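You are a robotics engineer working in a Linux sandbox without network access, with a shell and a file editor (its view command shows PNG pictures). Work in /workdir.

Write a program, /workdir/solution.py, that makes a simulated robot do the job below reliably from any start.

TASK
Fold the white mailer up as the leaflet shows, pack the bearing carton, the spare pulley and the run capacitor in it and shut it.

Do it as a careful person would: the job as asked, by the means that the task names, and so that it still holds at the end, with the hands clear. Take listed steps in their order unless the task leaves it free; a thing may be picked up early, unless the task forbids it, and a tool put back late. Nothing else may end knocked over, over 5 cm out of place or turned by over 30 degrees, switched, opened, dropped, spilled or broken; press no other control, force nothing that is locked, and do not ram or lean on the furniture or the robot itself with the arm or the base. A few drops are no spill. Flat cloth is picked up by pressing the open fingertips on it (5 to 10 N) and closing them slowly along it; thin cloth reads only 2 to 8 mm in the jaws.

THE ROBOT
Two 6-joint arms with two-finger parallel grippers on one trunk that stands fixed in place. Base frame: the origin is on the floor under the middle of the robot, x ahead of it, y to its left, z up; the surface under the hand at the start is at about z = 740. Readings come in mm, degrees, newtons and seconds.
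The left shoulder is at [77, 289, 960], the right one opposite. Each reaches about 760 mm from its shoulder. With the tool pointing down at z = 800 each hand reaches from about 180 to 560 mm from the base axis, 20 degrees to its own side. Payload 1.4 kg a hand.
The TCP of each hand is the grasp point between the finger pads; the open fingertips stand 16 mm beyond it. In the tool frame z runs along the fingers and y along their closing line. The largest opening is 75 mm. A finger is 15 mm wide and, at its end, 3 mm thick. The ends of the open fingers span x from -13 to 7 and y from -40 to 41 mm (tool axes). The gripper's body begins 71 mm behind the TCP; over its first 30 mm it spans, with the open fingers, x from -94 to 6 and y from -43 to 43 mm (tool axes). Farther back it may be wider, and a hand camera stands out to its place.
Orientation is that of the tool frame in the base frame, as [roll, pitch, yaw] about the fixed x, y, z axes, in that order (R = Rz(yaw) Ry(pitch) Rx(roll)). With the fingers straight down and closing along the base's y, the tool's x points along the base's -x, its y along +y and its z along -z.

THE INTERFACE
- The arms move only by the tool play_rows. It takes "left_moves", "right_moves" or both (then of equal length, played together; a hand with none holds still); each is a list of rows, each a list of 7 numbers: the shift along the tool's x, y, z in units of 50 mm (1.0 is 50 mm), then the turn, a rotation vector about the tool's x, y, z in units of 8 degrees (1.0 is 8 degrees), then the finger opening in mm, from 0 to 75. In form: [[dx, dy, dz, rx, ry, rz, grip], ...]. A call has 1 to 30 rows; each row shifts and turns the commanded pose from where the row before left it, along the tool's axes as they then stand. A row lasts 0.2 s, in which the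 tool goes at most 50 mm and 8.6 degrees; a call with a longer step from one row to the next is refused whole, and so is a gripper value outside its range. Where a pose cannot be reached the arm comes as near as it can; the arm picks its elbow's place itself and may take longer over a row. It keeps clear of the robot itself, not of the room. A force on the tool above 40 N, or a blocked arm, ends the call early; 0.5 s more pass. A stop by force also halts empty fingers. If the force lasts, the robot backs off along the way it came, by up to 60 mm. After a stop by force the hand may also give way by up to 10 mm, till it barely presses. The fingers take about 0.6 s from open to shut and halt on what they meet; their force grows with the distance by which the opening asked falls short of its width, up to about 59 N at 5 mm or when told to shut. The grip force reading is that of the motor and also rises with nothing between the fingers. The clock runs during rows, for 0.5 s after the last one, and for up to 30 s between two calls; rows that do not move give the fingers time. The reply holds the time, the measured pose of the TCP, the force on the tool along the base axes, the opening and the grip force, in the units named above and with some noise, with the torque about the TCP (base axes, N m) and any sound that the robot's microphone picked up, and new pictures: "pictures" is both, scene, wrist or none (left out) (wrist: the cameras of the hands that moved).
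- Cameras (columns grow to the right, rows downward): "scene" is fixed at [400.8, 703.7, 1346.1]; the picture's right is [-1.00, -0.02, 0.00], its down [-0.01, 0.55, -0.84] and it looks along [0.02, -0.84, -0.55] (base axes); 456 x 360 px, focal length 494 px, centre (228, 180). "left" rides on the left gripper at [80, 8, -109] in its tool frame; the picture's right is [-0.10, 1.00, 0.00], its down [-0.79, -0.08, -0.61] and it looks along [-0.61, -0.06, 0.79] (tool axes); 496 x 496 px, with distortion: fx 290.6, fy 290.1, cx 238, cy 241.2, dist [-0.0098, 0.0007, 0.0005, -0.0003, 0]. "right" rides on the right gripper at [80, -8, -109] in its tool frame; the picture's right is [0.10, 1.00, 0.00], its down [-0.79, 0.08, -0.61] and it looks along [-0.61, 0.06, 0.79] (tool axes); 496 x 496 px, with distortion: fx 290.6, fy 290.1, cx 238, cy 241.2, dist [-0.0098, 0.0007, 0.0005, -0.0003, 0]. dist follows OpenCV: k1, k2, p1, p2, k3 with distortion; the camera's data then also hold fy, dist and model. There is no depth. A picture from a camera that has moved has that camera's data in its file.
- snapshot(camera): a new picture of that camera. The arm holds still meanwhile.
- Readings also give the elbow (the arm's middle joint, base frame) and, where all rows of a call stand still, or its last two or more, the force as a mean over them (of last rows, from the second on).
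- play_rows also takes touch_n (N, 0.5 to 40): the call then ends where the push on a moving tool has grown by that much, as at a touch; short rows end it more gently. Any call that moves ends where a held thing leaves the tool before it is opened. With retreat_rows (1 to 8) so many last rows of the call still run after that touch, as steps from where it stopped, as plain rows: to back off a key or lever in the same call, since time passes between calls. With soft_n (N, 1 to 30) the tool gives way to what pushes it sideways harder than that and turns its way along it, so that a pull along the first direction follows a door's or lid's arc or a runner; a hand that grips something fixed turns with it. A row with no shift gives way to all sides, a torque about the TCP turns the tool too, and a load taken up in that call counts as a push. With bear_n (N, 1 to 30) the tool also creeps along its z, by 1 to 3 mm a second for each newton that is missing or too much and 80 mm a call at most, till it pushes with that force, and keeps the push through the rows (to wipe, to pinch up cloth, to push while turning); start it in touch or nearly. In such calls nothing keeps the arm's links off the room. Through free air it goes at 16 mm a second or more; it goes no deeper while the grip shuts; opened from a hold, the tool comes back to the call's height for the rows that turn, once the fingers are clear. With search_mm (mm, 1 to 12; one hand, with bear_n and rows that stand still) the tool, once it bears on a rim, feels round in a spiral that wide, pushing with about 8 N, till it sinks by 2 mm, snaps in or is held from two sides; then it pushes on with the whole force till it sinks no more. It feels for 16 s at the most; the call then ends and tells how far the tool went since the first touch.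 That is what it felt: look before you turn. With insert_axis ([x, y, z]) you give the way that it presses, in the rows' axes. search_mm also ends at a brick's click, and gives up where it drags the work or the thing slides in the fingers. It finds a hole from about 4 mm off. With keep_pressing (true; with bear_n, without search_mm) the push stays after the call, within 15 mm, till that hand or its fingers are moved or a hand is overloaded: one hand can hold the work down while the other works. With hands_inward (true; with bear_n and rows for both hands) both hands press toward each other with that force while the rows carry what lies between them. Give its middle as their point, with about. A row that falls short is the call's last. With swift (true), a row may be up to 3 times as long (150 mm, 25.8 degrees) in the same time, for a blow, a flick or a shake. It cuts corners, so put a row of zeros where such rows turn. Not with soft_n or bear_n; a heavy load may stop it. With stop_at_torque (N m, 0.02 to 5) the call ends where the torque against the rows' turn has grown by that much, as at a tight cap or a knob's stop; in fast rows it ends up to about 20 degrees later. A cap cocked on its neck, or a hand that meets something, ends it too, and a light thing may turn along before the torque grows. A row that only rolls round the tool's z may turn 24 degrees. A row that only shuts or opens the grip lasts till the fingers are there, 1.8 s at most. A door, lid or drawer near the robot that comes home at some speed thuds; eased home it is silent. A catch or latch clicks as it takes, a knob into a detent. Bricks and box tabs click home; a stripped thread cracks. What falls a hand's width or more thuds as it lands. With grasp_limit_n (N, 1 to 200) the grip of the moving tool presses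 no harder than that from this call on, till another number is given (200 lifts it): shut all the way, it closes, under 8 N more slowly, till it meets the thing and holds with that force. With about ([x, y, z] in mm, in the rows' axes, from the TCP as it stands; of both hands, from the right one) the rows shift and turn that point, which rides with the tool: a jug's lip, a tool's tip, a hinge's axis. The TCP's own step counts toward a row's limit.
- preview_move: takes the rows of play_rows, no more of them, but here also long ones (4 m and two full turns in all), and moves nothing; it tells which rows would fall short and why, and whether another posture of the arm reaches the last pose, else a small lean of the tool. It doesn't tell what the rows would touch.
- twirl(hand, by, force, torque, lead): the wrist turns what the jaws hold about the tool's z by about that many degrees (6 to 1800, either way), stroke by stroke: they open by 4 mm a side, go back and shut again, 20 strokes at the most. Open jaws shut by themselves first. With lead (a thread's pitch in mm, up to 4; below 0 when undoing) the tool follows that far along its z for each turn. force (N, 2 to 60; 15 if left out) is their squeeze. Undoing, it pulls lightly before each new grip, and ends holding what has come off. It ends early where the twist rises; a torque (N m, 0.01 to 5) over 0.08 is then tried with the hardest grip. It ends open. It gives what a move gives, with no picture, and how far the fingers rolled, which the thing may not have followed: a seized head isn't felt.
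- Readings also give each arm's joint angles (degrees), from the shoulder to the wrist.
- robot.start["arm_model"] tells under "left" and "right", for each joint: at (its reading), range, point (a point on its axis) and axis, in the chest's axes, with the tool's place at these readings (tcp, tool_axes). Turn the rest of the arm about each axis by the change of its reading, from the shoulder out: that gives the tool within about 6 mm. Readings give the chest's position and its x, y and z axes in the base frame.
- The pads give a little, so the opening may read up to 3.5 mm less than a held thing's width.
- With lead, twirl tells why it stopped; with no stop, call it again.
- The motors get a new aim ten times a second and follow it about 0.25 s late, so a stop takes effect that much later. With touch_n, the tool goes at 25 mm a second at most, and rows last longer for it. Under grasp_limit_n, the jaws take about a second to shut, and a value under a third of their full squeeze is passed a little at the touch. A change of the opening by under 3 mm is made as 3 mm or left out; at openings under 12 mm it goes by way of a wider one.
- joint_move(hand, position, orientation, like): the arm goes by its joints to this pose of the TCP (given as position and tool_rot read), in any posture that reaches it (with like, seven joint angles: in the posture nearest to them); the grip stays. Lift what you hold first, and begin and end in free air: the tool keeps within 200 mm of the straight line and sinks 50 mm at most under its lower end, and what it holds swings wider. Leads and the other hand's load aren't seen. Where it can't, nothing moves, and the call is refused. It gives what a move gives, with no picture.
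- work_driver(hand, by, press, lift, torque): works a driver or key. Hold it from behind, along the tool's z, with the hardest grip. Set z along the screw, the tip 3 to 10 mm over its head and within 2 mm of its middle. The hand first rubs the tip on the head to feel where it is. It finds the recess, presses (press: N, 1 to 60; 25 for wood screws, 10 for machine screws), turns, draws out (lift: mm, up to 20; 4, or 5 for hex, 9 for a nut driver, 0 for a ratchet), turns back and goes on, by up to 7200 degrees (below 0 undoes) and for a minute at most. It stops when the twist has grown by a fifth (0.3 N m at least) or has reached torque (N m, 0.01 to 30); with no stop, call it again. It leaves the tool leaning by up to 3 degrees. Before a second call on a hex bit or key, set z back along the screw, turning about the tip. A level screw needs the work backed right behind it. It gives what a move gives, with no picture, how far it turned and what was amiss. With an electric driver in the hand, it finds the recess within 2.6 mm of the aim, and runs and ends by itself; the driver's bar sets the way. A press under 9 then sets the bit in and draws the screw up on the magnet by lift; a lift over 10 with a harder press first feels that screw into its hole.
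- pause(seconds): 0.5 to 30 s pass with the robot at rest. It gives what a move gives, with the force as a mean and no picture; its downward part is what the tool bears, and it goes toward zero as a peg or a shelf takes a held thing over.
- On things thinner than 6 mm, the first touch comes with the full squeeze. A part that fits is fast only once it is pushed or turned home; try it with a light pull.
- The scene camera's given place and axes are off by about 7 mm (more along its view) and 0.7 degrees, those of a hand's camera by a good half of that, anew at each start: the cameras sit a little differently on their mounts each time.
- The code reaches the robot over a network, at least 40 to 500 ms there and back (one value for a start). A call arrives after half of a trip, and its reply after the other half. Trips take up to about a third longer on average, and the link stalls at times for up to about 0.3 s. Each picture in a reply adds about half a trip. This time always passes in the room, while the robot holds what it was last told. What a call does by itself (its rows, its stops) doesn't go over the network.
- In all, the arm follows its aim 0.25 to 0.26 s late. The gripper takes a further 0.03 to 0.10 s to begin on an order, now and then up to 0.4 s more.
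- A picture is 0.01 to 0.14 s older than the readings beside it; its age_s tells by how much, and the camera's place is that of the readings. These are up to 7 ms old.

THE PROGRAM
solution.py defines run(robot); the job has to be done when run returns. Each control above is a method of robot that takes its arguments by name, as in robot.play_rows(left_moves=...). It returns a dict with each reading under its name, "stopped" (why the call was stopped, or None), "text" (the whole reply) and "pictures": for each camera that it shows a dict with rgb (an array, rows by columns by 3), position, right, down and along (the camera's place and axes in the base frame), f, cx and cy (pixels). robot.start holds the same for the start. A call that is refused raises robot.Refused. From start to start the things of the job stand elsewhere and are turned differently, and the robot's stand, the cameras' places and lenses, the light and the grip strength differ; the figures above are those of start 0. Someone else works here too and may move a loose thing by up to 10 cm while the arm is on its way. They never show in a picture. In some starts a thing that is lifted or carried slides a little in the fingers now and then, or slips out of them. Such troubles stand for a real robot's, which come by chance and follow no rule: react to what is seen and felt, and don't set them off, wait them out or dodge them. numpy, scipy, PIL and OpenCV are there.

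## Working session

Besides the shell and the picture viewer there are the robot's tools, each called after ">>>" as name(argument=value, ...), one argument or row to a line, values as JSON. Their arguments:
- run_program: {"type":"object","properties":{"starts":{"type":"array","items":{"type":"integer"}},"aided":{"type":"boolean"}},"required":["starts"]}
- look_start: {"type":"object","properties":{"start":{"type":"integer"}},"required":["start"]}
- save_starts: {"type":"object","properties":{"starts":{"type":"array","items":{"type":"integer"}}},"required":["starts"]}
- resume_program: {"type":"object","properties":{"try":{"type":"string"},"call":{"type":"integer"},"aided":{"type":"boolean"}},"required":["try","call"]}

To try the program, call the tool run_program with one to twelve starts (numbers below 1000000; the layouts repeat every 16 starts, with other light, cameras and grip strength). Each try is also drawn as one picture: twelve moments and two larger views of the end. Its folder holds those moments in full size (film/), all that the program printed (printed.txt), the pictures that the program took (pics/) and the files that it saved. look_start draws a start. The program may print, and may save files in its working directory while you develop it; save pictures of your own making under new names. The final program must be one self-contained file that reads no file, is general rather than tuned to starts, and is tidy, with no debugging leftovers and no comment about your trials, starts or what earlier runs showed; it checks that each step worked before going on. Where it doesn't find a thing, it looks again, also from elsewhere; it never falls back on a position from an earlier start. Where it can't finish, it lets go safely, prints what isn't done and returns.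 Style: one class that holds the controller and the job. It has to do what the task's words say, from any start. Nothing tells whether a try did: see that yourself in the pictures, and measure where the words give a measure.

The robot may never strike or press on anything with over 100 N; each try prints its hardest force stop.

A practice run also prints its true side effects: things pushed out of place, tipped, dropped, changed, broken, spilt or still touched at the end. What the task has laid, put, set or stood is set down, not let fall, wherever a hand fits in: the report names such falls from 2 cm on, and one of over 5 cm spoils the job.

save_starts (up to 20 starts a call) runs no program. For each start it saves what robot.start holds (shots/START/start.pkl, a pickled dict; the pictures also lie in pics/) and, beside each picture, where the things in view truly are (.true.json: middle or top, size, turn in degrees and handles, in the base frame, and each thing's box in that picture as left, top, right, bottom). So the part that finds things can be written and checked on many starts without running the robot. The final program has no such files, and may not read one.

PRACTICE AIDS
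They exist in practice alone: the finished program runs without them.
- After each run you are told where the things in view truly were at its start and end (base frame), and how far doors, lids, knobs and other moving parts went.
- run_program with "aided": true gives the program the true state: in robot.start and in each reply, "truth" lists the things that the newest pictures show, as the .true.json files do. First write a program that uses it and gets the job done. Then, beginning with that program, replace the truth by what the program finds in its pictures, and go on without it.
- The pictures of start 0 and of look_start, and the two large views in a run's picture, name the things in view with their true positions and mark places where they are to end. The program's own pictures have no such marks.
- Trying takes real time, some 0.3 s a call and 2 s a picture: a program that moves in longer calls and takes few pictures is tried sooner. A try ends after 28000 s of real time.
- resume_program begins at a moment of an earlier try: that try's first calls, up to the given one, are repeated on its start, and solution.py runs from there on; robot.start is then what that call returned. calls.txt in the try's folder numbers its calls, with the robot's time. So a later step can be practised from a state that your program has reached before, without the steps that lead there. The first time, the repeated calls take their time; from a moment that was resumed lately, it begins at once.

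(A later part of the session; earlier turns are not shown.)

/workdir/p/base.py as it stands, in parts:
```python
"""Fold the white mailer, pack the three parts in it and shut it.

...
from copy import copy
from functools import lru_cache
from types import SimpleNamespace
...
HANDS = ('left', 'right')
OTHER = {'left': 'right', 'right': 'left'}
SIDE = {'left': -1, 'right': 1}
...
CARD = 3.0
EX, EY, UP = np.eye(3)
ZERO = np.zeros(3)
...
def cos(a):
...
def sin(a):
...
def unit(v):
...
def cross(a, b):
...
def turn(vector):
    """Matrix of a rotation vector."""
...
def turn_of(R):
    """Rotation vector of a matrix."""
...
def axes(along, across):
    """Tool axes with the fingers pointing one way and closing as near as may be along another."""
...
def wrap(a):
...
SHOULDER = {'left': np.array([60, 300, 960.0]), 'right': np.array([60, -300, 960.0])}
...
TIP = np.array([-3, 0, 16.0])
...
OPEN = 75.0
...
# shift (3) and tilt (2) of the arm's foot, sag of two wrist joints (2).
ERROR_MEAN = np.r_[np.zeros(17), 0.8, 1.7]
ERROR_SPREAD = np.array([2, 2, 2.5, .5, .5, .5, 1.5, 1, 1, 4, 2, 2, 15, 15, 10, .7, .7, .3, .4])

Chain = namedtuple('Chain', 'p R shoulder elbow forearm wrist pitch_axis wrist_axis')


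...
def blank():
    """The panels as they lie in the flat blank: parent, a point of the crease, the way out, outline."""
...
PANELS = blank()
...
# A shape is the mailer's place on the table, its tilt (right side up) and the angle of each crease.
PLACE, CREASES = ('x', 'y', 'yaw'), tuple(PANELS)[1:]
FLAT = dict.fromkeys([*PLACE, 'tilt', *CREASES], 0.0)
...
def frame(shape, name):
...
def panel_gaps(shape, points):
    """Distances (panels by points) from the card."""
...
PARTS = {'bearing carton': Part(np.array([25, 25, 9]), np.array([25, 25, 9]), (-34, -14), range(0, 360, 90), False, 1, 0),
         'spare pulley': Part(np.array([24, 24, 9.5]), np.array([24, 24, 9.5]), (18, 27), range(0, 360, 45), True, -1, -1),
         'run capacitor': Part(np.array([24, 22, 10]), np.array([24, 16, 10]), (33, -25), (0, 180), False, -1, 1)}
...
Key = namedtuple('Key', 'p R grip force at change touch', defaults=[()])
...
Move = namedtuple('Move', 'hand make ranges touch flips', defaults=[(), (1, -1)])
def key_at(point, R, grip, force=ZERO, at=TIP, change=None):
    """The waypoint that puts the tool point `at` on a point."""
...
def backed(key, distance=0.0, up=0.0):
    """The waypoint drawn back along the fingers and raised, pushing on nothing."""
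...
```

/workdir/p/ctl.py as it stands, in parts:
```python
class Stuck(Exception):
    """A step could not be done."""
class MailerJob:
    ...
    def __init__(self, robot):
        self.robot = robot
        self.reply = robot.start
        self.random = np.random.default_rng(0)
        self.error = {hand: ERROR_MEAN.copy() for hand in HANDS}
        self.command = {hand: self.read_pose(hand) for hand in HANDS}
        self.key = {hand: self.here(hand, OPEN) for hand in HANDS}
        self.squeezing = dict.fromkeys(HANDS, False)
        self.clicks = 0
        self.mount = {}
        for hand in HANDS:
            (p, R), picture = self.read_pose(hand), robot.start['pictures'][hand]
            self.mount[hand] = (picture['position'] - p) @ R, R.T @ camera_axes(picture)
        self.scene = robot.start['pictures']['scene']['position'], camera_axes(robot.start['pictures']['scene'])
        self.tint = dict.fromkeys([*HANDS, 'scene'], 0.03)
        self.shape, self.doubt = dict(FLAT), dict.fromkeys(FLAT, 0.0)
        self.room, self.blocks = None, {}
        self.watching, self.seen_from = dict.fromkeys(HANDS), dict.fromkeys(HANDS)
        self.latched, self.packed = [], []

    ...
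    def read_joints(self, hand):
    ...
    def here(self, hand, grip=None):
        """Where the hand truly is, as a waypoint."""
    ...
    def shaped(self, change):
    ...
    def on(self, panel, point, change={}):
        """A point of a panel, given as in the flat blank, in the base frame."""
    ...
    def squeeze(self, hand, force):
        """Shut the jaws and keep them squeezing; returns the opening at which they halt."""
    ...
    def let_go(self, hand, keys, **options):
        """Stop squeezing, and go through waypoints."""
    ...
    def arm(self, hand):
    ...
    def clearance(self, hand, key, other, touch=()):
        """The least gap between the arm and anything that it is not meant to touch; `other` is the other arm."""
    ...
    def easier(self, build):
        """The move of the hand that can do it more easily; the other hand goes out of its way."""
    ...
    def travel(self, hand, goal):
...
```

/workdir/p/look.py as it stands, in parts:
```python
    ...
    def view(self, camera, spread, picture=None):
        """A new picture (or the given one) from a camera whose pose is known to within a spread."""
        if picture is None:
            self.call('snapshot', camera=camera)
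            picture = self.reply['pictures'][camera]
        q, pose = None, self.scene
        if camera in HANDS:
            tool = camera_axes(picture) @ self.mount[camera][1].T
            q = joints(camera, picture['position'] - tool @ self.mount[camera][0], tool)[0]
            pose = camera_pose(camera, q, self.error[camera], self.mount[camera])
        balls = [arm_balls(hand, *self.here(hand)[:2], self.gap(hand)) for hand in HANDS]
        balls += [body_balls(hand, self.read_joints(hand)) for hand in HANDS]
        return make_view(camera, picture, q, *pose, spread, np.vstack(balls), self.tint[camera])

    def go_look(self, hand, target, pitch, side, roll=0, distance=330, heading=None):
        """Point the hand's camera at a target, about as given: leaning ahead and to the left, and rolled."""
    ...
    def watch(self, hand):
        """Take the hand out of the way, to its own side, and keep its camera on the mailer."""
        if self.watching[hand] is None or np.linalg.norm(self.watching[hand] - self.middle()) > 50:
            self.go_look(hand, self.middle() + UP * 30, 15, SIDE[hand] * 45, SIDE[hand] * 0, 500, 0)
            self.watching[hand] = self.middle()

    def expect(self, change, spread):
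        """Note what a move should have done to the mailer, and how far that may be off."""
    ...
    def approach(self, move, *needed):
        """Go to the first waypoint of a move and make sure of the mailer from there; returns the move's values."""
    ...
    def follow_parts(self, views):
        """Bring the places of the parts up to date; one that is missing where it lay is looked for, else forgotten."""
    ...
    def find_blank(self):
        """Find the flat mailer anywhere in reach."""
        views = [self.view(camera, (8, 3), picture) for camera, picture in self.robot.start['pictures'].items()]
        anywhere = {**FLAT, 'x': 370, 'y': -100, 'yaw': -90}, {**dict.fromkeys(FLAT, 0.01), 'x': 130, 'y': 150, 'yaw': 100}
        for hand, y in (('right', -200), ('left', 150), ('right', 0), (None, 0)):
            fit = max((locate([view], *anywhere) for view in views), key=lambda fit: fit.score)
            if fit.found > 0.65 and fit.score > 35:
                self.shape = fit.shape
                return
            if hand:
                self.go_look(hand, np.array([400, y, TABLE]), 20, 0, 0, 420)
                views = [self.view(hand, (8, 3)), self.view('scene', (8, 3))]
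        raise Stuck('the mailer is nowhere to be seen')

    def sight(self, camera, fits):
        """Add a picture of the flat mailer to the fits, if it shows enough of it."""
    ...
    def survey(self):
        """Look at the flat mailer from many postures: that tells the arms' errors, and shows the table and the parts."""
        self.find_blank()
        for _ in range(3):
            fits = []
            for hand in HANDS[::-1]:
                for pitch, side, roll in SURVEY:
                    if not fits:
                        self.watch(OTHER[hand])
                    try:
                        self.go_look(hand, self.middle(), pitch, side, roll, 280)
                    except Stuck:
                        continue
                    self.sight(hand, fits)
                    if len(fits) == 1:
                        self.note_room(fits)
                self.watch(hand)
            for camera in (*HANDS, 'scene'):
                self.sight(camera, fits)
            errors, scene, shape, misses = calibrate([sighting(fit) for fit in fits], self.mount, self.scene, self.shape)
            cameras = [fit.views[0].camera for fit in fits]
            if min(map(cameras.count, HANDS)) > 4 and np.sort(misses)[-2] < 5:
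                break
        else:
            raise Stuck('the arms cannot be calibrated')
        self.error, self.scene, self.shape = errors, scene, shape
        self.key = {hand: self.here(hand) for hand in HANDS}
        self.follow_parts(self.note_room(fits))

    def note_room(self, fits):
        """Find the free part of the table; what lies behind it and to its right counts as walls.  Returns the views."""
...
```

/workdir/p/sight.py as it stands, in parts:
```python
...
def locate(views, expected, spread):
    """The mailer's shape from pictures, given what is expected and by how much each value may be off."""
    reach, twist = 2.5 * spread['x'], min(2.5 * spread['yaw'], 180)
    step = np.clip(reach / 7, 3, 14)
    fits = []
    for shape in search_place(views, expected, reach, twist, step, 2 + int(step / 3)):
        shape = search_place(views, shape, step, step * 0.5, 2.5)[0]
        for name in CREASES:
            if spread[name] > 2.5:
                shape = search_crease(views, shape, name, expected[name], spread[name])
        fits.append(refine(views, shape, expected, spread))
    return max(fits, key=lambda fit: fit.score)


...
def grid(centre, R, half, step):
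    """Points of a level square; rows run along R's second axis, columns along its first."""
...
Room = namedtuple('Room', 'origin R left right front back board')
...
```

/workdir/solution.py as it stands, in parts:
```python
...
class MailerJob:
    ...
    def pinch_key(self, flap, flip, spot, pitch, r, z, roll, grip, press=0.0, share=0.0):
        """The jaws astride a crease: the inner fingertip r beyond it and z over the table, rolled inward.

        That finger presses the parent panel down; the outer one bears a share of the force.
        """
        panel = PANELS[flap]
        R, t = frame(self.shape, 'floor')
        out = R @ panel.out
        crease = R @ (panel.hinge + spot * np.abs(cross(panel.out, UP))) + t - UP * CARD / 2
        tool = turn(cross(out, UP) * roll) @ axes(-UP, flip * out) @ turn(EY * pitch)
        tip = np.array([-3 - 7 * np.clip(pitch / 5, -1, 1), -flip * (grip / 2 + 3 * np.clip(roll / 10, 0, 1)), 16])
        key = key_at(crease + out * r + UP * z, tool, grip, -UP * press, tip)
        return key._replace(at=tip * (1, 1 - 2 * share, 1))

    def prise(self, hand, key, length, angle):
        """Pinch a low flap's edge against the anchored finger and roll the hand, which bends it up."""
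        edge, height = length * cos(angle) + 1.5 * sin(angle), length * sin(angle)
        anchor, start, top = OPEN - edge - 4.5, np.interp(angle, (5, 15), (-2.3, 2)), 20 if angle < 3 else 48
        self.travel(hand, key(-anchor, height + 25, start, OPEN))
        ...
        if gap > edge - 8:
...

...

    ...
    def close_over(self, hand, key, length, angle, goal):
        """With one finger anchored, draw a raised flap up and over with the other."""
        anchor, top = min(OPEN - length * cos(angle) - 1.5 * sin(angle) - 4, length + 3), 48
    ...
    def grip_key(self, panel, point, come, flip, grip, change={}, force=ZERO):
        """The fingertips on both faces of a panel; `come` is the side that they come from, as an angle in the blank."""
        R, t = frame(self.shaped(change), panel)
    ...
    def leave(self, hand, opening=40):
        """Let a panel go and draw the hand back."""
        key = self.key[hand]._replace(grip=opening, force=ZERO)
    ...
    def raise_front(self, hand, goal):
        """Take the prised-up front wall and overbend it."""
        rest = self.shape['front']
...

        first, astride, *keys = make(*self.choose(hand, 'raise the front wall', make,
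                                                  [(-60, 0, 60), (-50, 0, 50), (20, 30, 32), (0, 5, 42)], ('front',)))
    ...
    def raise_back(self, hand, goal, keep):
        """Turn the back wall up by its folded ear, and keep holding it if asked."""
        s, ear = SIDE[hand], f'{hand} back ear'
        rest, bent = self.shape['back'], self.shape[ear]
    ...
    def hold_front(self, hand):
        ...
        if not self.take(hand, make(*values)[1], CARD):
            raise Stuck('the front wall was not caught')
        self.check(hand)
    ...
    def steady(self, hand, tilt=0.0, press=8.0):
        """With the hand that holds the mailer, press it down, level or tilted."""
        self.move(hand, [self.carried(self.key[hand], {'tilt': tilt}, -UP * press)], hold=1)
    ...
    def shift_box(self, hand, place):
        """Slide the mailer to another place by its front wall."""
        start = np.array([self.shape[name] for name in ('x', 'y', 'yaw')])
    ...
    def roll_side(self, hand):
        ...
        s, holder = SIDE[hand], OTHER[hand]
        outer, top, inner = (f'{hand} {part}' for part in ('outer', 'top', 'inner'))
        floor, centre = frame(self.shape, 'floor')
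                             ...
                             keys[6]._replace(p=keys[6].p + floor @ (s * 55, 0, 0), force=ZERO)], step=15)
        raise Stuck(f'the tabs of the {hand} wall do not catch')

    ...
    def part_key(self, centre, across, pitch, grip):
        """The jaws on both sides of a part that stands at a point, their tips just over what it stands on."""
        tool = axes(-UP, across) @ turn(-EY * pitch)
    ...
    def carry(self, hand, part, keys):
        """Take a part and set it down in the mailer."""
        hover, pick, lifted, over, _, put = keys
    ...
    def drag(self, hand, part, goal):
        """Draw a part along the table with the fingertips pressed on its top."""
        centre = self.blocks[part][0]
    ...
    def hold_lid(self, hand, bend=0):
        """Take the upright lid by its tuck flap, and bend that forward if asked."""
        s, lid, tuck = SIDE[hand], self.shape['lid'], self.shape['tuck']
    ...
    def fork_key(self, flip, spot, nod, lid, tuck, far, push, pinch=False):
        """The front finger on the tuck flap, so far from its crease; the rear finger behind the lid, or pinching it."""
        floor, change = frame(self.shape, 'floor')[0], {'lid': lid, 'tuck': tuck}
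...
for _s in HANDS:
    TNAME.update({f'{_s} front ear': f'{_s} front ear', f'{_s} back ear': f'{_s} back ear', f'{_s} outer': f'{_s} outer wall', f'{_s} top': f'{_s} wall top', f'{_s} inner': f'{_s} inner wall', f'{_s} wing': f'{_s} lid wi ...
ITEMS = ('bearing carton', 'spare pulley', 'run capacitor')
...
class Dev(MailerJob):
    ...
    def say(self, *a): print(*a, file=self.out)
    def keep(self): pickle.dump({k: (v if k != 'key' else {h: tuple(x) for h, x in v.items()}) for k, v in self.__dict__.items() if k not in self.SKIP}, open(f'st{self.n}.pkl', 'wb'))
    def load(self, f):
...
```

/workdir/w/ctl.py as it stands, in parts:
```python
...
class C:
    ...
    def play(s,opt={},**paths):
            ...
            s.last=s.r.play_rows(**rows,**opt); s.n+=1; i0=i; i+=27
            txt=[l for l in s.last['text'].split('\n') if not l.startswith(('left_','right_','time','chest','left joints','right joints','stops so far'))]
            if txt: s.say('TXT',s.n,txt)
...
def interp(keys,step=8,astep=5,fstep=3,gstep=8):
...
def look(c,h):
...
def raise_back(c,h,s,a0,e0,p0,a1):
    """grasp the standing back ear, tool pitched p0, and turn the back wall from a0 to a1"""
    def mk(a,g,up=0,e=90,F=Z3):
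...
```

```bash
cd /workdir; python3 - <<'E'
s=open('/workdir/p/look.py').read()
s=s.replace('''            fit = max((locate([view], *anywhere) for view in views), key=lambda fit: fit.score)
            if fit.found > 0.65 and fit.score > 35:
                self.shape = fit.shape
                return
''','''            fits = sorted((locate([view], *anywhere) for view in views), key=lambda fit: -fit.score)
            if fits[0].found > 0.65 and fits[0].score > 35:
                self.shape = fits[0].shape
                self.note_room([fit for fit in fits if fit.found > 0.55 and fit.score > 15])
                return
''')
s=s.replace('''            fits = []
            for hand in HANDS[::-1]:
                for pitch, side, roll in SURVEY:
                    if not fits:
                        self.watch(OTHER[hand])
                    try:''','''            fits = []
            self.watch('left')
            for hand in ('right', 'left'):
                for pitch, side, roll in SURVEY:
                    try:''').replace('''                    if len(fits) == 1:
                        self.note_room(fits)
                self.watch(hand)
''','''                if fits:
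                    self.note_room(fits)
                self.watch(hand)
''').replace("SIDE[hand] * 45, SIDE[hand] * 0, 500","SIDE[hand] * 45, 0, 500")
open('/workdir/p/look.py','w').write(s)
s=open('/workdir/p/base.py').read()
s=s.replace("PLACE, CREASES =","SIDE_PARTS = ('outer', 'top', 'inner', 'front ear', 'back ear')\nPLACE, CREASES =")
s=s.replace("ERROR_MEAN =","ERROR_MEAN =",1).replace("\nChain = namedtuple","# The postures in which these errors show: lean ahead, lean to the left, roll.\nSURVEY = ((20, 0, -90), (10, 25, -55), (35, -25, -35), (0, 0, 0), (10, -25, 45), (35, 20, 60), (20, 0, 90))\n\nChain = namedtuple",1)
open('/workdir/p/base.py','w').write(s)
E
cat > p/job.py <<'E'

    # ------------------------------------------------------------ folding a flap that lies on the table

    def pinch_key(self, flap, flip, spot, pitch, r, z, roll, grip, press=0.0, share=0.0):
        """The jaws astride a crease: the inner fingertip r beyond it and z over the table, rolled inward.

        That finger presses the parent panel down; the outer one bears a share of the force.
        """
        panel = PANELS[flap]
        R, t = frame(self.shape, 'floor')
        out = R @ panel.out
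        crease = R @ (panel.hinge + spot * np.abs(cross(panel.out, UP))) + t - UP * CARD / 2
        tool = turn(cross(out, UP) * roll) @ axes(-UP, flip * out) @ turn(EY * pitch)
        tip = np.array([-3 - 7 * np.clip(pitch / 5, -1, 1), -flip * (grip / 2 + 3 * np.clip(roll / 10, 0, 1)), 16])
        key = key_at(crease + out * r + UP * z, tool, grip, -UP * press, tip)
        return key._replace(at=tip * (1, 1 - 2 * share, 1))

    def pinching(self, hand, flap):
        def make(flip, spot, pitch):
            return [self.pinch_key(flap, flip, spot, pitch, *pose) for pose in (
                (-20, 75, 2, OPEN), (-10, 3, -2, OPEN, 20), (-15, 3, 48, 55, 20), (-55, 3, 2, OPEN, 20), (-55, 3, 48, 12, 20))]

        return Move(hand, make, [(-60, 35 * SIDE[hand], 60) if flap == 'front' else (78, 85, 92), (-25, 0, 25)], ('table', *PANELS))

    def prise(self, hand, key, length, angle):
        """Pinch a low flap's edge against the anchored finger and roll the hand, which bends it up."""
        edge, height = length * cos(angle) + 1.5 * sin(angle), length * sin(angle)
        anchor, start, top = OPEN - edge - 4.5, np.interp(angle, (5, 15), (-2.3, 2)), 20 if angle < 3 else 48
        self.move(hand, [key(-anchor, height + 25, start, OPEN), key(-anchor, 4, start, OPEN),
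                         key(-anchor, 3, start, OPEN, 20, 0.125 * (angle < 7))], hold=1)
        gap = self.squeeze(hand, 14)
        if gap > edge - 8:
            anchor, rise = max(gap - edge, 0), height - gap * sin(start)
            gaps = np.arange(5, gap + 0.1, 0.5)

            def rolled(a):
                reach = np.hypot(gaps * cos(a) - rise * sin(a) - anchor, gaps * sin(a) + rise * cos(a))
                return key(-anchor, 3, a, gaps[np.abs(reach - length).argmin()], 20)

            self.move(hand, [rolled(a) for a in (*np.linspace(start, top, 7)[1:], top, *np.linspace(top, min(top, 25), 4))])
            start = 20
        self.let_go(hand, [key(-anchor, 3, start, OPEN, 20), key(-anchor, 6, start / 2, OPEN), key(-20, 75, 2, OPEN)])

    def close_over(self, hand, key, length, angle, goal):
        """With one finger anchored, draw a raised flap up and over with the other."""
        anchor, top = min(OPEN - length * cos(angle) - 1.5 * sin(angle) - 4, length + 3), 48
        goal = min(goal, 90 + top + np.degrees(np.arcsin(min(1, (anchor * cos(top) - 3) / length))) if anchor > 25 else 128)
        self.move(hand, [key(-anchor, length * sin(angle) + 20, 2, OPEN), key(-anchor, 4, 2, OPEN),
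                         key(-anchor, 3, 2, OPEN, 20)], hold=1)
        keys = []
        for a in np.linspace(angle, goal, 14)[1:]:
            roll = np.clip(a - max(angle, 45), 2, top)
            b = a - roll
            beyond = length * cos(b) + 1.5 * sin(b) if b < 90 else (1.5 + anchor * sin(roll) * cos(b)) / sin(b)
            keys.append(key(-anchor, 3, roll, min(OPEN, anchor * cos(roll) + beyond + 1.5 * sin(roll)), 20))
        self.move(hand, keys, hold=2, grasp_limit_n=20)
        self.move(hand, [key(-anchor, 3, top - 10, max(45, keys[-1].grip), 20), key(-anchor, 3, 10, OPEN, 20),
                         key(-anchor, 6, 2, OPEN), key(-anchor, 75, 2, OPEN), key(-20, 75, 2, OPEN)])

    def fold_lying(self, flap):
        """Bend a flap whose parent lies on the table farther up."""
        panel, move = PANELS[flap], self.easier(lambda hand: self.pinching(hand, flap))
        length = ((panel.outline - panel.hinge[:2]) @ panel.out[:2]).max()
        key, angle = partial(self.pinch_key, flap, *self.approach(move, flap)), max(self.shape[flap], 0)
        self.expect({flap: angle + 12}, 15)
        if angle < 27:
            self.prise(move.hand, key, length, angle)
        else:
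            self.close_over(move.hand, key, length, angle, 163)
        self.observe(move.hand, flap)

    # ------------------------------------------------------------ holding the card by its faces

    def grip_key(self, panel, point, come, flip, grip, change={}, force=ZERO):
        """The fingertips on both faces of a panel; `come` is the side that they come from, as an angle in the blank."""
        R, t = frame(self.shaped(change), panel)
        return key_at(R @ (*point, 0) + t, axes(-R @ (cos(come), sin(come), 0), flip * R[:, 2]), grip, force, TIP, change)

    def take(self, move, *needed, thickness=CARD):
        """Shut the jaws on a panel at a move's second waypoint; returns the waypoints from that one on."""
        first, *keys = move.make(*self.approach(move, *needed))
        self.expect({}, 0)
        self.move(move.hand, [keys[0]._replace(grip=first.grip, force=ZERO)], hold=1)
        if not max(0.8, thickness - 4) < self.squeeze(move.hand, 200) < thickness + 3:
            raise Stuck(f'the {move.hand} hand did not catch the card')
        return keys

    def leave(self, hand, opening=40):
        """Let a panel go and draw the hand back."""
        key = self.key[hand]._replace(grip=opening, force=ZERO)
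        self.let_go(hand, [self.key[hand]._replace(force=ZERO), key, key, backed(key, 55)], step=15)
        self.expect({}, 0)

    def overbending(self, hand):
        def make(flip, spot, slant, depth, ahead):
            keys = [self.grip_key('front', (spot, depth - 121.6), slant - 90, flip, 3, {'front': a}, -UP * push)
                    for a, push in np.linspace((self.shape['front'] + ahead, 1), (160, 3), 8)]
            aside = keys[0].R[:, 1] * flip * max(0, 63 * sin(ahead) - 27)
            astride = keys[0]._replace(p=keys[0].p - aside, grip=OPEN, force=ZERO, change={})
            return [backed(astride, 50), astride, *keys]

        return Move(hand, make, [(-60, 0, 60), (-50, 0, 50), (20, 30, 32), (0, 5, 42)], ('front',))

    def raise_front(self):
        """Prise the front wall up; once the fingers fit round it, overbend it so that it springs back upright."""
        if self.shape['front'] < 19:
            return self.fold_lying('front')
        move = self.easier(self.overbending)
        hand, (_, astride, *keys) = move.hand, move.make(*self.approach(move, 'front'))
        self.expect({'front': 75, 'left front ear': -5, 'right front ear': -5, **self.place()}, 15)
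        self.move(hand, [astride], hold=1)
        self.move(hand, keys[:1], grasp_limit_n=200)
        if not 0.8 < self.squeeze(hand, 200) < 9:
            raise Stuck('the front wall was not caught')
        self.move(hand, keys[1:], hold=2)
        self.move(hand, [key for key in keys[::-1] if key.change['front'] > 78])
        self.leave(hand)
        self.observe(hand, 'front')

    def lifting(self, hand, goal):
        s, ear = SIDE[hand], f'{hand} back ear'

        def make(flip, slant, end):
            keys = [self.grip_key(ear, (s * (120 - slant / 12), 82 + slant / 6), 90 - s * (90 - slant), flip, 3,
                                  {'back': a, ear: e}, -UP * push)
                    for a, e, push in np.linspace((self.shape['back'], self.shape[ear], 3), (goal, end, 4), 6)]
            return [backed(keys[0], 55)._replace(grip=48), *keys]

        return Move(hand, make, [(-20, 0.8 * self.shape['back'] + 10, 80), (65, 85, 90)], (ear,))

    def raise_back(self, hand):
        """Turn the back wall up by its folded ear, in two grasps, and keep holding it upright."""
        ear = f'{hand} back ear'
        self.watch(OTHER[hand])
        if self.shape['back'] < 20:
            keys = self.take(self.lifting(hand, 70), ear)
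            self.move(hand, keys[1:], hold=2)
            self.move(hand, [key for key in keys[::-1] if key.change['back'] > 29])
            self.expect(self.key[hand].change, 12)
            self.leave(hand)
            self.observe(hand, 'back', ear)
        keys = self.take(self.lifting(hand, 90), 'back', ear)
        self.move(hand, keys[1:], hold=2)
        self.expect(keys[-1].change, 6)
        self.steady(hand)

    def holding_front(self, hand):
        s = SIDE[hand]

        def make(flip, spot, slant):
            first, held = (self.grip_key('front', (s * spot, -97), s * slant - 90, flip, *rest)
                           for rest in ((48,), (3, {'front': 86}, -UP * 8)))
            return [backed(first, 55), first, held]

        return Move(hand, make, [(20, 55, 65), (-10, 25, 50)], ('front',))

    def place(self):
        return {name: self.shape[name] for name in PLACE}

    def steady(self, hand, tilt=0.0, press=8.0):
        """With the hand that holds the mailer, press it down, level or tilted."""
        key, (R0, t0), (R1, t1) = self.key[hand], frame(self.shape, 'floor'), frame(self.shaped({'tilt': tilt}), 'floor')
        self.move(hand, [key._replace(p=R1 @ R0.T @ (key.p - t0) + t1, R=R1 @ R0.T @ key.R, force=-UP * press)], hold=1)
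        self.shape['tilt'] = tilt

    def sliding(self, hand, place):
        def make(flip, spot, slant):
            keys = [self.grip_key('front', (spot, -97), slant - 90, flip, 3, dict(zip(PLACE, p), front=self.shape['front'] + 2))
                    for p in np.linspace([*self.place().values()], place, 5)]
            return [backed(keys[0], 55)._replace(grip=48), *keys]

        return Move(hand, make, [(-60, 0, 60), (-45, 0, 45)], ('front',))

    def slide(self, place):
        """Slide the mailer to another place by its front wall."""
        move = self.easier(lambda hand: self.sliding(hand, place))
        self.move(move.hand, self.take(move, 'front')[1:], step=10, hold=2)
        self.expect(dict(zip(PLACE, place)), 12)
        self.leave(move.hand)
        self.observe(move.hand)

    # ------------------------------------------------------------ ears, wings and side walls

    def sweeping(self, hand, flap):
        panel, wing = PANELS[flap], 'wing' in flap
        heights, leans, reach = ((178, 192, 205), (20, 55, 90), 175) if wing else ((-100, -92, -85), (-20, 10, 70), 150)

        def make(flip, height, lean, nod):
            R, t = frame(self.shape, panel.parent)
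            out, inward, up = R @ panel.out, R[:, 2], R[:, 1] * np.sign(height)
            hinge = R @ (panel.hinge + EY * height) + t
            tool = axes(inward * sin(nod) - (up * cos(lean) + out * sin(lean)) * cos(nod), flip * inward)

            def key(angle, radius, grip, push):
                force = (inward * cos(angle) - out * sin(angle)) * push
                return key_at(hinge + (out * cos(angle) + inward * sin(angle)) * radius, tool, grip, force,
                              TIP + EY * flip * grip / 2, {flap: max(self.shape[flap], angle + 10)})

            start = min(self.shape[flap], 70) - 42
            keys = [key(a, 40, OPEN, np.clip(a / 80, 0, 1.3)) for a in np.linspace(start, 118, 7)]
            shut, wide = key(reach, 36, 36 * sin(reach) + 6, 0)._replace(touch=(panel.parent,)), key(125, 42, OPEN, 0)
            return [backed(keys[0], 50), *keys, shut, wide, backed(wide, 60)._replace(change={flap: 95})]

        return Move(hand, make, [heights, leans, (-25, 0, 25)], (flap,))

    def fold_round(self, hand, flap):
        """While the other hand holds its parent, sweep a standing flap round with one finger and squeeze it flat."""
        holder = OTHER[hand]
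        self.watch(hand)
        keys = self.take(self.holding_lid(holder, 0) if 'wing' in flap else self.holding_front(holder))
        self.move(holder, keys[1:], hold=1)
        self.expect(keys[-1].change, 4)
        self.observe(hand)
        move = self.sweeping(hand, flap)
        first, *keys, wide, last = move.make(*self.choose(move))
        self.travel(hand, first)
        self.expect({flap: 85}, 30)
        self.move(hand, keys, hold=3, grasp_limit_n=200)
        self.move(hand, [wide, last])
        self.leave(holder)
        self.watch(hand)
        self.observe(holder, flap)

    def rolling(self, hand):
        s, (outer, top, inner, *ears) = SIDE[hand], (f'{hand} {part}' for part in SIDE_PARTS)

        def bent(wall, bend):
            return {outer: wall, top: bend / 2, inner: bend / 2, **dict.fromkeys(ears, 90)}

        def make(flip, spot, low_lean, low_pitch, pitch):
            floor, centre = frame(self.shape, 'floor')

            def key(point, lean, nod, grip, change, force=ZERO):
                tool = axes(floor @ (-s * sin(lean) * cos(nod), sin(nod), -cos(lean) * cos(nod)),
                            floor @ (flip * s * cos(lean), 0, -flip * sin(lean)))
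                return key_at(point, tool, grip, force, TIP - EY * flip * (grip / 2 + 1.5), change)

            keys = [key(floor @ (s * x, spot, z) + centre, low_lean, low_pitch, 0, {'tilt': s * 8})
                    for x, z in ((255, 25), (238, 8), (204, 8))]
            for wall, bend, push in ((25, 10, 0.5), (50, 20, 1), (85, 20, 2)):
                R, t = frame(self.shaped(bent(wall, bend)), inner)
                keys.append(key(R @ (s * 203, spot, -3) + t, low_lean, low_pitch, 0, bent(wall, bend), R[:, 2] * push))
            for x, z, low, bend, push in ((66, 88, 38, 35, 3), (52, 72, 34, 80, 3), (64, 62, 34, 95, 6), (52, 52, 32, 110, 4),
                                          (62, 36, 30, 140, 4), (71, 25, 25, 160, 3)):
                lean = np.degrees(np.arctan2(z - low, 95 - x))
                keys.append(key(floor @ (s * x, spot, z) + centre, lean, pitch + (low_pitch - pitch) * lean / 60,
                                np.hypot(z - low, 95 - x) - 1.5, bent(90, bend), -UP * push - floor[:, 0] * s * 2 * (lean > 0)))
            return keys + [key(floor @ (s * x, spot, z) + centre, 0, pitch, grip, bent(90, 180), -UP * push)
                           for x, z, grip, push in ((83.5, 25, 10, 2), (83.5, 25, 10, 10), (72, 25, 34, 0), (60, 90, 60, 0))]

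        return Move(hand, make, [(-20, 0, 20), (40, 52, 65), (-10, 20, 50), (0, 28, 50)], (outer, top, inner, 'table', *ears))

    def roll_side(self, hand):
        """While the other hand holds the mailer, get a finger under a side flap, push it up and over the ears,
        and squeeze its tabs home."""
        s, holder, move = SIDE[hand], OTHER[hand], self.rolling(hand)
        self.observe(hand)
        *keys, shut, pressed, wide, above = move.make(*self.choose(move))
        self.travel(hand, keys[0])
        self.expect(dict.fromkeys([f'{hand} {part}' for part in SIDE_PARTS[:3]], 50), 30)
        self.steady(holder, s * 8, 3)
        self.move(hand, keys[1:3])
        self.steady(holder)
        self.move(hand, keys[3:6], grasp_limit_n=200)
        clicks, outward = self.clicks, frame(self.shape, 'floor')[0][:, 0] * s
        for _ in range(2):
            for key in keys[6:]:
                self.move(hand, [key], hold=1, grasp_limit_n=200)
            for _ in range(3):
                self.move(hand, [shut])
                self.squeeze(hand, 200)
                self.squeeze(hand, 1)
                self.move(hand, [pressed], hold=4)
                if self.clicks >= clicks + 2:
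                    break
                self.let_go(hand, [shut._replace(grip=18)], hold=1)
            self.let_go(hand, [wide, above], step=15)
            if self.clicks > clicks:
                self.latched.append(hand)
                self.shape.update(shut.change, front=88, back=89)
                self.doubt.update(dict.fromkeys(shut.change, 2))
                return
            self.move(hand, [above._replace(p=above.p + outward * 50 + UP * 25),
                             keys[6]._replace(p=keys[6].p + outward * 55, force=ZERO)], step=15)
        raise Stuck(f'the tabs of the {hand} wall do not catch')

    def holding_side(self, hand):
        def make(flip, spot, pitch):
            floor, centre = frame(self.shape, 'floor')
            key = key_at(floor @ (SIDE[hand] * 90, spot, 32) + centre,
                         axes(floor @ (0, sin(pitch), -cos(pitch)), flip * floor[:, 0]), 9, -UP * 8)
            return [backed(key, 55)._replace(grip=48), key]

        return Move(hand, make, [(-25, -5, 15), (0, 25, 55)], [f'{hand} {part}' for part in SIDE_PARTS])

    def first_side(self):
        """Fold the ears in, raise the back wall and roll one side wall over them."""
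        for side in HANDS:
            self.repeat(f'fold the {side} front ear', lambda: self.shape[f'{side} front ear'] > 72,
                        lambda: self.fold_round(side, f'{side} front ear'), 3)
        holder = 'right' if self.shape['y'] < 0 else 'left'
        self.raise_back(holder)
        self.roll_side(OTHER[holder])

    def second_side(self):
        """Hold the mailer by its finished side wall and roll the other one."""
        holder = self.latched[0]
        if not self.squeezing[OTHER[holder]]:
            self.watch(OTHER[holder])
        self.take(self.holding_side(holder), thickness=3 * CARD + 1)
        self.steady(holder)
        if self.squeezing[OTHER[holder]]:
            self.leave(OTHER[holder])
        self.watch(OTHER[holder])
        self.roll_side(OTHER[holder])
        self.leave(holder)
        self.expect({'lid': self.shape['lid']}, 6)
        self.observe(OTHER[holder])

    # ------------------------------------------------------------ packing

    def part_key(self, centre, across, pitch, grip):
        """The jaws on both sides of a part that stands at a point, their tips just over what it stands on."""
        tool = axes(-UP, across) @ turn(-EY * pitch)
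        corner = centre + cross(UP, across) * (14 - pitch / 3) + UP * (3.5 + 20 * max(0, -sin(pitch)))
        return key_at(corner, tool, grip, at=TIP + 10 * EX)

    def carrying(self, hand, part):
        half, slot = PARTS[part].half, PARTS[part].slot

        def make(flip, pitch, back):
            centre, R, _ = self.lying(part)
            pick = self.part_key(centre - UP * half[2], R @ turn(UP * flip[0]) @ EX, pitch, OPEN)._replace(touch=(part, 'table'))
            floor, middle = frame(self.shape, 'floor')
            put = self.part_key(floor @ (*slot, CARD / 2) + middle, flip[1] * floor[:, 0], pitch + back, 2 * half[0] + 6)
            put = put._replace(touch=('floor', *PARTS), force=-UP * 2)
            return [backed(pick, 40, 45), pick, backed(pick, 0, 90), backed(put, 0, 85), backed(put, 0, 40), put]

        return Move(hand, make, [(-10, 15, 45), (-12, 0, 12)], flips=[(a, s) for a in PARTS[part].turns for s in (1, -1)])

    def carry(self, move, part):
        """Take a part and set it down in the mailer."""
        hand, width = move.hand, 2 * PARTS[part].half[0]
        hover, pick, lifted, over, _, put = move.make(*self.approach(move))
        self.expect({}, 0)
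        self.move(hand, [backed(pick, 10, 25), pick], step=12, hold=1)
        if abs(self.squeeze(hand, 30) - width + 1.5) > 4.5:
            self.let_go(hand, [pick, pick, hover], step=15)
            raise Stuck(f'the {part} was not caught')
        self.move(hand, [lifted._replace(grip=width)], step=15)
        del self.blocks[part]
        try:
            self.travel(hand, over._replace(grip=width))
        except Stuck:
            self.move(hand, [lifted, pick._replace(grip=width)])
            self.let_go(hand, [pick, pick, hover], step=15)
            raise
        if self.gap(hand) > width - 8:
            self.move(hand, [put], hold=2)
        held = self.gap(hand) > width - 8
        self.let_go(hand, [put._replace(force=ZERO)] * 3 + [over] if held else [over], step=12)
        if held:
            self.packed.append(part)
        self.observe(hand)

    def dragging(self, hand, part, goal):
        def make(flip, roll, far, near):
            centre = self.lying(part)[0]
            shift = (goal - centre) * (1, 1, 0)
            top, keys = centre + UP * PARTS[part].half[2] + unit(shift) * 8, []
            for t in np.linspace(0, 1, 4):
                ahead = unit((top + shift * t - SHOULDER[hand]) * (1, 1, 0))
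                lean = far + (near - far) * t
                tool = axes(ahead * sin(lean) - UP * cos(lean), cross(UP, ahead)) @ turn(UP * roll)
                corner = TIP - EX * 10 * np.clip(tool[2, 0] * 4, -1, 1)
                keys.append(key_at(top + shift * t + UP, tool, 0, -UP * 7 + unit(shift) * 2 * (t > 0), corner))
            return [backed(keys[0], 20, 40)._replace(grip=30), *keys, backed(keys[-1], 20, 40)._replace(grip=30)]

        return Move(hand, make, [(-110, 0, 110), (0, 25, 65), (0, 25, 50)], (part,), (1,))

    def drag(self, part, goal):
        """Draw a part along the table with the fingertips pressed on its top."""
        move = self.easier(lambda hand: self.dragging(hand, part, goal))
        hand, keys = move.hand, move.make(*self.approach(move))
        self.expect({}, 0)
        self.move(hand, [backed(keys[1], 0, 8), keys[1]], hold=1)
        self.move(hand, keys[2:-1], hold=1)
        self.move(hand, [backed(keys[-2]), keys[-1]], step=15)
        self.blocks[part] = goal, *self.blocks[part][1:]
        self.observe(hand)

    def lying(self, part):
        if part not in self.blocks:
            raise Stuck(f'the {part} is not where it was')
        return self.blocks[part]

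    def free_spots(self, part, shapes):
        """Places to which a part can be dragged straight, clear of the other parts and of the mailer in these shapes."""
        room, start = self.room, self.lying(part)[0]
        spots = grid(start, room.R, 360, 20).reshape(-1, 3)
        x, y, _ = ((spots - room.origin) @ room.R).T
        spots = spots[(x > room.left + 45) & (x < room.right - 45) & (y > room.front + 42) & (y < room.back - 45)]

        def gaps(points, shapes):
            others = [np.linalg.norm(points - self.blocks[name][0], axis=1) - 32 for name in PARTS if name in self.blocks and name != part]
            return np.min(others + [panel_gaps(shape, points).min(0) for shape in shapes], 0)

        free, tight = gaps(spots, shapes) > 58, gaps(start[None], [self.shape])[0]
        for t in np.linspace(0.1, 0.9, 9):
            free &= gaps(start + (spots - start) * t, [self.shape]) > min(36, tight)
        return spots[free & (np.linalg.norm(spots - start, axis=1) > 25)]

    def search(self, part):
        """Look over the table and into the mailer for a part."""
        room = self.room
        targets = [room.origin + room.R @ (x, (room.front + room.back) / 2, 0) for x in (-280, -450, 150)]
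        for target in (*targets[:1], self.middle(), *targets[1:]):
            if part in self.blocks:
                return
            hand = min(HANDS, key=lambda hand: np.linalg.norm(target - SHOULDER[hand]))
            self.watch(OTHER[hand])
            self.go_look(hand, target, 25, 0, 0, 400)
            self.follow_parts([self.view(hand, (1, 0.2)), self.view('scene', (2.5, 0.4))])
        self.lying(part)

    def pack(self):
        """Put the nearest part in the mailer, or first draw it to where a hand can take it."""
        def reach(point):
            return min(np.linalg.norm(point - SHOULDER[hand]) for hand in HANDS)

        def best():
            return min((self.plan(move, 30, alone=True)[:2], i) for i, move in enumerate(moves))

        part = min(set(PARTS) - set(self.packed), key=lambda name: reach(self.blocks[name][0]) if name in self.blocks else np.inf)
        self.search(part)
        (floor, middle), block = frame(self.shape, 'floor'), self.blocks[part]
        if (np.abs((block[0] - middle) @ floor)[:2] < (75, 48)).all():
            self.packed.append(part)
            del self.blocks[part]
            return
        moves = [self.carrying(hand, part) for hand in HANDS]
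        (_, room), i = best()
        if room > 2:
            self.watch(OTHER[HANDS[i]])
            return self.carry(moves[i], part)
        spots, tried = list(self.free_spots(part, [self.shape])), []
        while spots and len(tried) < 5 and (not tried or min(tried)[0][1] < 4):
            spot = min(spots, key=lambda p: 3 * max(reach(p), 500) + np.linalg.norm(p - block[0]))
            self.blocks[part] = spot, *block[1:]
            tried.append((best()[0], tuple(spot)))
            spots = [p for p in spots if np.linalg.norm(p - spot) > 50]
        self.blocks[part] = block
        if not tried:
            raise Stuck(f'there is no free place for the {part}')
        self.drag(part, np.array(min(tried)[1]))

    # ------------------------------------------------------------ the lid

    def holding_lid(self, hand, bend):
        """Taking the upright lid by its tuck flap, and bending that forward by an angle."""
        s = SIDE[hand]

        def make(flip, spot, slant, back):
            now = self.shape['lid'], self.shape['tuck']
            keys = [self.grip_key('tuck', (s * spot, 268), 90 - s * slant, flip, 3, {'lid': a, 'tuck': b})
                    for a, b in (np.linspace(now, (back, bend), 6) if bend else [now, (0, 0)])]
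            return [backed(keys[0], 55)._replace(grip=48), *keys]

        return Move(hand, make, [(-20, 25, 50), (-30, 20, 90), (0, 3, 10)], ('tuck',))

    def fork_key(self, flip, spot, nod, lid, tuck, far, push, pinch=False):
        """The front finger on the tuck flap, so far from its crease; the rear finger behind the lid, or pinching it."""
        floor, change = frame(self.shape, 'floor')[0], {'lid': lid, 'tuck': tuck}
        on_tuck = self.on('tuck', (spot, 237 + far, -1.5), change)
        line = (self.on('lid', (spot, 201, -1.5), change) - on_tuck) @ floor
        lean, grip = (np.degrees(np.arctan2(line[2], line[1])), np.linalg.norm(line)) if pinch else (0, OPEN)
        tool = axes(floor @ (sin(nod), sin(lean) * cos(nod), -cos(lean) * cos(nod)), floor @ (0, cos(lean), sin(lean)) * flip)
        force = -UP if pinch else frame(self.shaped(change), 'tuck')[0][:, 2]
        return key_at(on_tuck, tool, grip, force * push, TIP - (8 * np.clip(nod / 10, -1, 1) * flip, flip * grip / 2, 0), change)

    def tucking(self, hand, shut):
        """Pushing the tuck flap down with a fingertip; to shut, also pinching it to the lid, steering it in and pressing."""
        def make(flip, spot, nod):
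            lid, tuck = self.shape['lid'], self.shape['tuck']
            give_way = np.clip(72 - tuck, 8, 25)
            keys = [self.fork_key(flip, spot, nod, lid + give_way * a, tuck + (110 - tuck) * b, 35 if shut else far, push)
                    for a, b, far, push in ((0, 0, 49, 0.5), (0.5, 0.25, 50, 1.5), (0.85, 0.5, 49, 2.5), (1, 0.75, 46, 3), (1, 1, 43, 3))]
            if not shut:
                return [backed(keys[0], 0, 30), *keys, *keys[-2:0:-1], backed(keys[0], 0, 30)]
            tool, at = keys[0].R, keys[0].at * (1, -1, 1)
            keys += [self.fork_key(flip, spot, nod, a, b, 35, 3, True)
                     for a, b in ((max(lid + give_way + 4, 26), 113), (46, 115), (59, 116), (70, 112))]
            keys += [key_at(self.on('lid', (spot, 203, -1.5), {'lid': a}), tool, OPEN, -UP * push, at, {'lid': a, 'tuck': 180 - a})
                     for a, push in ((73, 3), (90, 5), (90, 12))]
            return [backed(keys[0], 0, 30), *keys, backed(keys[-1], 0, 80)]

        return Move(hand, make, [(-35, 0, 35), (-45, 0, 45)], ('tuck', 'lid'))

    def shut_lid(self):
        """Fold the wings in, bend the tuck flap, and bring the lid down with the flap inside the front wall."""
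        for side in HANDS[::-1]:
            self.repeat(f'fold the {side} wing', lambda: self.shape[f'{side} wing'] > 86,
                        lambda: self.fold_round(side, f'{side} wing'), 3)
        if self.shape['tuck'] < 30:
            move = self.easier(lambda hand: self.holding_lid(hand, 90))
            keys = self.take(move, 'lid', 'tuck')
            self.move(move.hand, keys[1:], hold=2)
            self.move(move.hand, [key for key in keys[::-1] if key.change['tuck'] >= 35])
            self.expect(self.key[move.hand].change, 12)
            self.leave(move.hand)
        else:
            shut = self.shape['tuck'] > 53
            move = self.easier(lambda hand: self.tucking(hand, shut))
            keys = move.make(*self.approach(move, 'lid', 'tuck'))
            self.expect({'lid': 80, 'tuck': 90} if shut else {'lid': self.shape['lid'] + 3, 'tuck': self.shape['tuck'] + 10}, 30 if shut else 12)
            for key in keys[1:]:
                self.move(move.hand, [key], hold=1, grasp_limit_n=200)
        self.observe(move.hand, 'lid', *['tuck'] * (not self.shape['lid'] > 70))

    # ------------------------------------------------------------ the job

    def hands_off(self):
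        """Let go of whatever is held and draw both hands back from the card."""
        self.shape['tilt'] = 0.0
        for hand in HANDS:
            if self.squeezing[hand] or self.clearance(hand, self.key[hand], self.arm(hand)[:0]) < 5:
                self.leave(hand, max(40, min(OPEN, self.gap(hand) + 10)))

    def repeat(self, what, done, step, tries):
        """Do a step until it is seen to be done."""
        why = 'it does not stay'
        for _ in range(tries):
            if done():
                return
            try:
                step()
            except Stuck as trouble:
                why = trouble
                self.trouble(what, trouble)
                self.hands_off()
                self.expect(self.place(), 15)
                self.observe(min(HANDS, key=lambda hand: np.linalg.norm(self.key[hand].p - self.middle())))
        if not done():
            raise Stuck(f'could not {what}: {why}')

    def trouble(self, what, trouble):
        print(f'Trying again to {what}: {trouble}.')

    def work(self):
        self.repeat('raise the front wall', lambda: self.shape['front'] > 82.5, self.raise_front, 12)
        place = self.work_place()
        self.repeat('slide the mailer into reach', lambda: np.linalg.norm(np.subtract([*self.place().values()], place) * (1, 1, 3)) < 25,
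                    lambda: self.slide(place), 3)
        for side in HANDS:
            self.repeat(f'fold the {side} back ear', lambda: self.shape[f'{side} back ear'] > 79,
                        lambda: self.fold_lying(f'{side} back ear'), 12)
        self.repeat('make the first side wall', lambda: len(self.latched) > 0, self.first_side, 3)
        self.repeat('make the second side wall', lambda: len(self.latched) > 1, self.second_side, 3)
        self.repeat('pack the parts', lambda: len(self.packed) == len(PARTS), self.pack, 15)
        self.repeat('shut the lid', lambda: self.shape['lid'] > 85, self.shut_lid, 9)

    def work_place(self):
        return 400, -140, -105

    def run(self):
        try:
            self.survey()
            self.work()
            print('The mailer is folded, packed and shut.')
        except Stuck as trouble:
            print(f'Not done: {trouble}.  Packed so far: {", ".join(self.packed) or "nothing"}; the mailer is not shut.')
        try:
            self.hands_off()
            for hand in HANDS:
                self.watch(hand)
        except Stuck as trouble:
            print(f'The hands are not quite clear: {trouble}.')
E
sed -i 's/from functools import lru_cache/from functools import lru_cache, partial/' p/base.py
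cat > p/dev.py <<'E'


import pickle, json, traceback, time
np.set_printoptions(precision=1, suppress=True, linewidth=200)
def things(t):
    if isinstance(t, dict): t = t.get('things', t)
    return {x['name'].replace('white mailer ', ''): x for x in t or []}
TNAME = {'front': 'front wall', 'back': 'back wall', 'lid': 'lid', 'tuck': 'tuck flap'}
for _s in HANDS:
    TNAME.update({f'{_s} front ear': f'{_s} front ear', f'{_s} back ear': f'{_s} back ear', f'{_s} outer': f'{_s} outer wall', f'{_s} top': f'{_s} wall top', f'{_s} inner': f'{_s} inner wall', f'{_s} wing': f'{_s} lid wing'})
def short(n): return ''.join(w[0] for w in n.split()) if ' ' in n else n
def true_shape(T,shape,ref):
    shape={**FLAT,**shape}
    for n,t in TNAME.items():
        if t in T: shape[n]=T[t]['now']
    R = turn(UP * ref[2]); cal = lambda p: R @ np.array(p, float) + (*ref[:2], 0); A, B = [], []
    for n, t in TNAME.items():
        if t in T:
            Rs, ts = frame({**shape, 'x': 0, 'y': 0, 'yaw': 0, 'tilt': 0}, n); P = PANELS[n]
            mid = np.r_[P.hinge[:2] + np.abs(cross(P.out, UP))[:2] * (P.outline.min(0) + P.outline.max(0)) / 2, 0]
            if 'wing' not in n and 'ear' not in n: A.append((Rs @ mid + ts)[:2]); B.append(cal(T[t]['pivot'])[:2])
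    if len(A)>2:
        A, B = np.array(A) @ (1, 1j), np.array(B) @ (1, 1j); r = np.sum((B - B.mean()) * np.conj(A - A.mean())); r /= abs(r); c = B.mean() - r * A.mean()
        shape.update(x=c.real, y=c.imag, yaw=np.degrees(np.angle(r)))
    return shape
class Dev(MailerJob):
    SKIP = ('robot', 'reply', 'out', 'T', 'pics', 't0')
    def __init__(self, robot):
        self.n = 0; self.out = open('out.txt', 'w', buffering=1); self.ref = None; self.T = {}; self.pics = []; self.t0 = time.time(); self.marks = 0
        super().__init__(robot)
    def say(self, *a): print(*a, file=self.out)
    def state(self): return {k: (v if k not in ('key', 'seen_from') else {h: x and tuple(x) for h, x in v.items()}) if k != 'room' else v and tuple(v) for k, v in self.__dict__.items() if k not in self.SKIP}
    def keep(self): pickle.dump(self.state(), open(f'st{self.n}.pkl', 'wb'))
    def load(self, f):
        self.__dict__.update(pickle.load(open(f, 'rb')) if isinstance(f, str) else f); self.room = self.room and Room(*self.room)
        for k in ('key', 'seen_from'): setattr(self, k, {h: x and Key(*x) for h, x in getattr(self, k).items()})
    def call(self, control, **a):
        try: super().call(control, **a)
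        except Stuck as e: self.say('REFUSED', self.n, e); raise
        finally: self.n += 1
        if control == 'snapshot': self.T.update(things(self.reply.get('truth'))); return
        txt = [l for l in self.reply['text'].split('\n') if not l.startswith(('left_', 'right_', 'time', 'chest', 'left joints', 'right joints', 'stops so far'))]
        if txt: self.say('TXT', self.n, ' '.join(txt)[:170])
    def choose(self, move):
        self.last = None; v = super().choose(move); return v
    def plan(self, move, *a, **k):
        r = super().plan(move, *a, **k)
        if not k.get('alone') and 'go_look' not in move.make.__qualname__: self.say('  plan', move.hand[0], move.make.__qualname__.split('.')[1], np.array(r[:2]), r[2][0], np.array(r[2][1:]))
        return r
    def view(self, camera, spread, picture=None):
        v = super().view(camera, spread, picture); self.pics.append(dict(n=self.n, camera=camera, lens=v.lens, q=v.q, t=v.t, R=v.R, spread=spread, tint=self.tint[camera], arms={h: (*self.here(h)[:2], self.gap(h), self.read_joints(h)) for h in HANDS})); return v
    def repeat(self, what, done, step, tries):
        def marked():
            self.keep(); self.say(f'== {self.n} {what} ({time.time()-self.t0:.0f}s)'); step()
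        super().repeat(what, done, marked, tries)
    def trouble(self, what, trouble): self.say('TROUBLE', self.n, what, trouble)
    def survey(self):
        try: super().survey()
        finally: pickle.dump(dict(pics=self.pics, T=self.T), open('survey.pkl', 'wb')); self.pics = []
        t = true_shape(self.T, FLAT, (0, 0, 0)); d = self.shape['yaw'] - t['yaw']
        self.ref = np.r_[np.array([self.shape['x'], self.shape['y']]) - turn(UP * d)[:2, :2] @ (t['x'], t['y']), d] if self.T else np.zeros(3)
        self.say('SURVEY', self.n, np.array([*self.place().values()]), 'ref', self.ref, 'room', round(turn_of(self.room.R)[2]), np.array(self.room[2:]), self.parts(), f'{time.time()-self.t0:.0f}s'); self.keep()
    def parts(self):
        out = []
        for n in PARTS:
            if n in self.T and n not in self.packed:
                c = turn(UP * self.ref[2]) @ self.T[n]['centre'] + (*self.ref[:2], 0); m = 180 if n[0] == 'r' else 90
                if n not in self.blocks: out.append(n[:3] + '?'); continue
                e = np.linalg.norm((self.blocks[n][0] - c)[:2]); a = 0 if n[0] == 's' else (turn_of(self.blocks[n][1])[2] - self.T[n]['yaw'] - self.ref[2] + m / 2) % m - m / 2
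                if e > 5.5 or abs(a) > 7: out.append(f'{n[:3]}:{e:.0f}/{a:.0f}')
        return ' '.join(out)
    def observe(self, hand, *needed):
        self.T = {}; self.pics = []; before = self.state(); before = pickle.loads(pickle.dumps(before)); n0 = self.n
        try: return super().observe(hand, *needed)
        finally:
            t = true_shape(self.T, self.shape, self.ref); s = self.shape
            pickle.dump(dict(pics=self.pics, T=self.T, before=before, after=dict(s), needed=needed), open(f'ob{self.n}.pkl', 'wb'))
            bad = ' '.join(f'{short(k)}:{wrap(s[k]-t[k]):.0f}' for k in FLAT if abs(wrap(s[k] - t[k])) > (1.5 if k == 'yaw' else 3.5 if k in PLACE else 4.5) and not (k.split()[0] in self.latched and 'wing' not in k))
            self.say('#', self.n, hand[0], len(self.pics), np.array([t[k] for k in PLACE]).round().astype(int), ' '.join(f'{short(k)}={t[k]:.0f}' for k in CREASES if abs(t[k]) > 2.5 and not (k.split()[0] in self.latched and 'wing' not in k)), '!! ' * bool(bad) + bad, self.parts())
def run(robot):
    c = Dev(robot)
    try: exp(c)
    except Exception: c.say(traceback.format_exc()[-900:])
    c.keep(); c.say('END', c.n, f'{time.time()-c.t0:.0f}s')
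E
cat > p/mk.sh <<'E'
cd /workdir; cat p/base.py p/sight.py p/ctl.py p/look.py p/job.py p/dev.py "$@" > solution.py; python3 -m py_compile solution.py
E
cat > p/x1.py <<'E'
def exp(c):
    global calibrate
    old=calibrate
    def cal(*a): r=old(*a); c.say('misses',' '.join(f'{s[0][0]}{m:.1f}' for s,m in zip(a[0],r[3]))); return r
    calibrate=cal
    c.survey()
E
sh p/mk.sh p/x1.py
```

```text
(no output)
```

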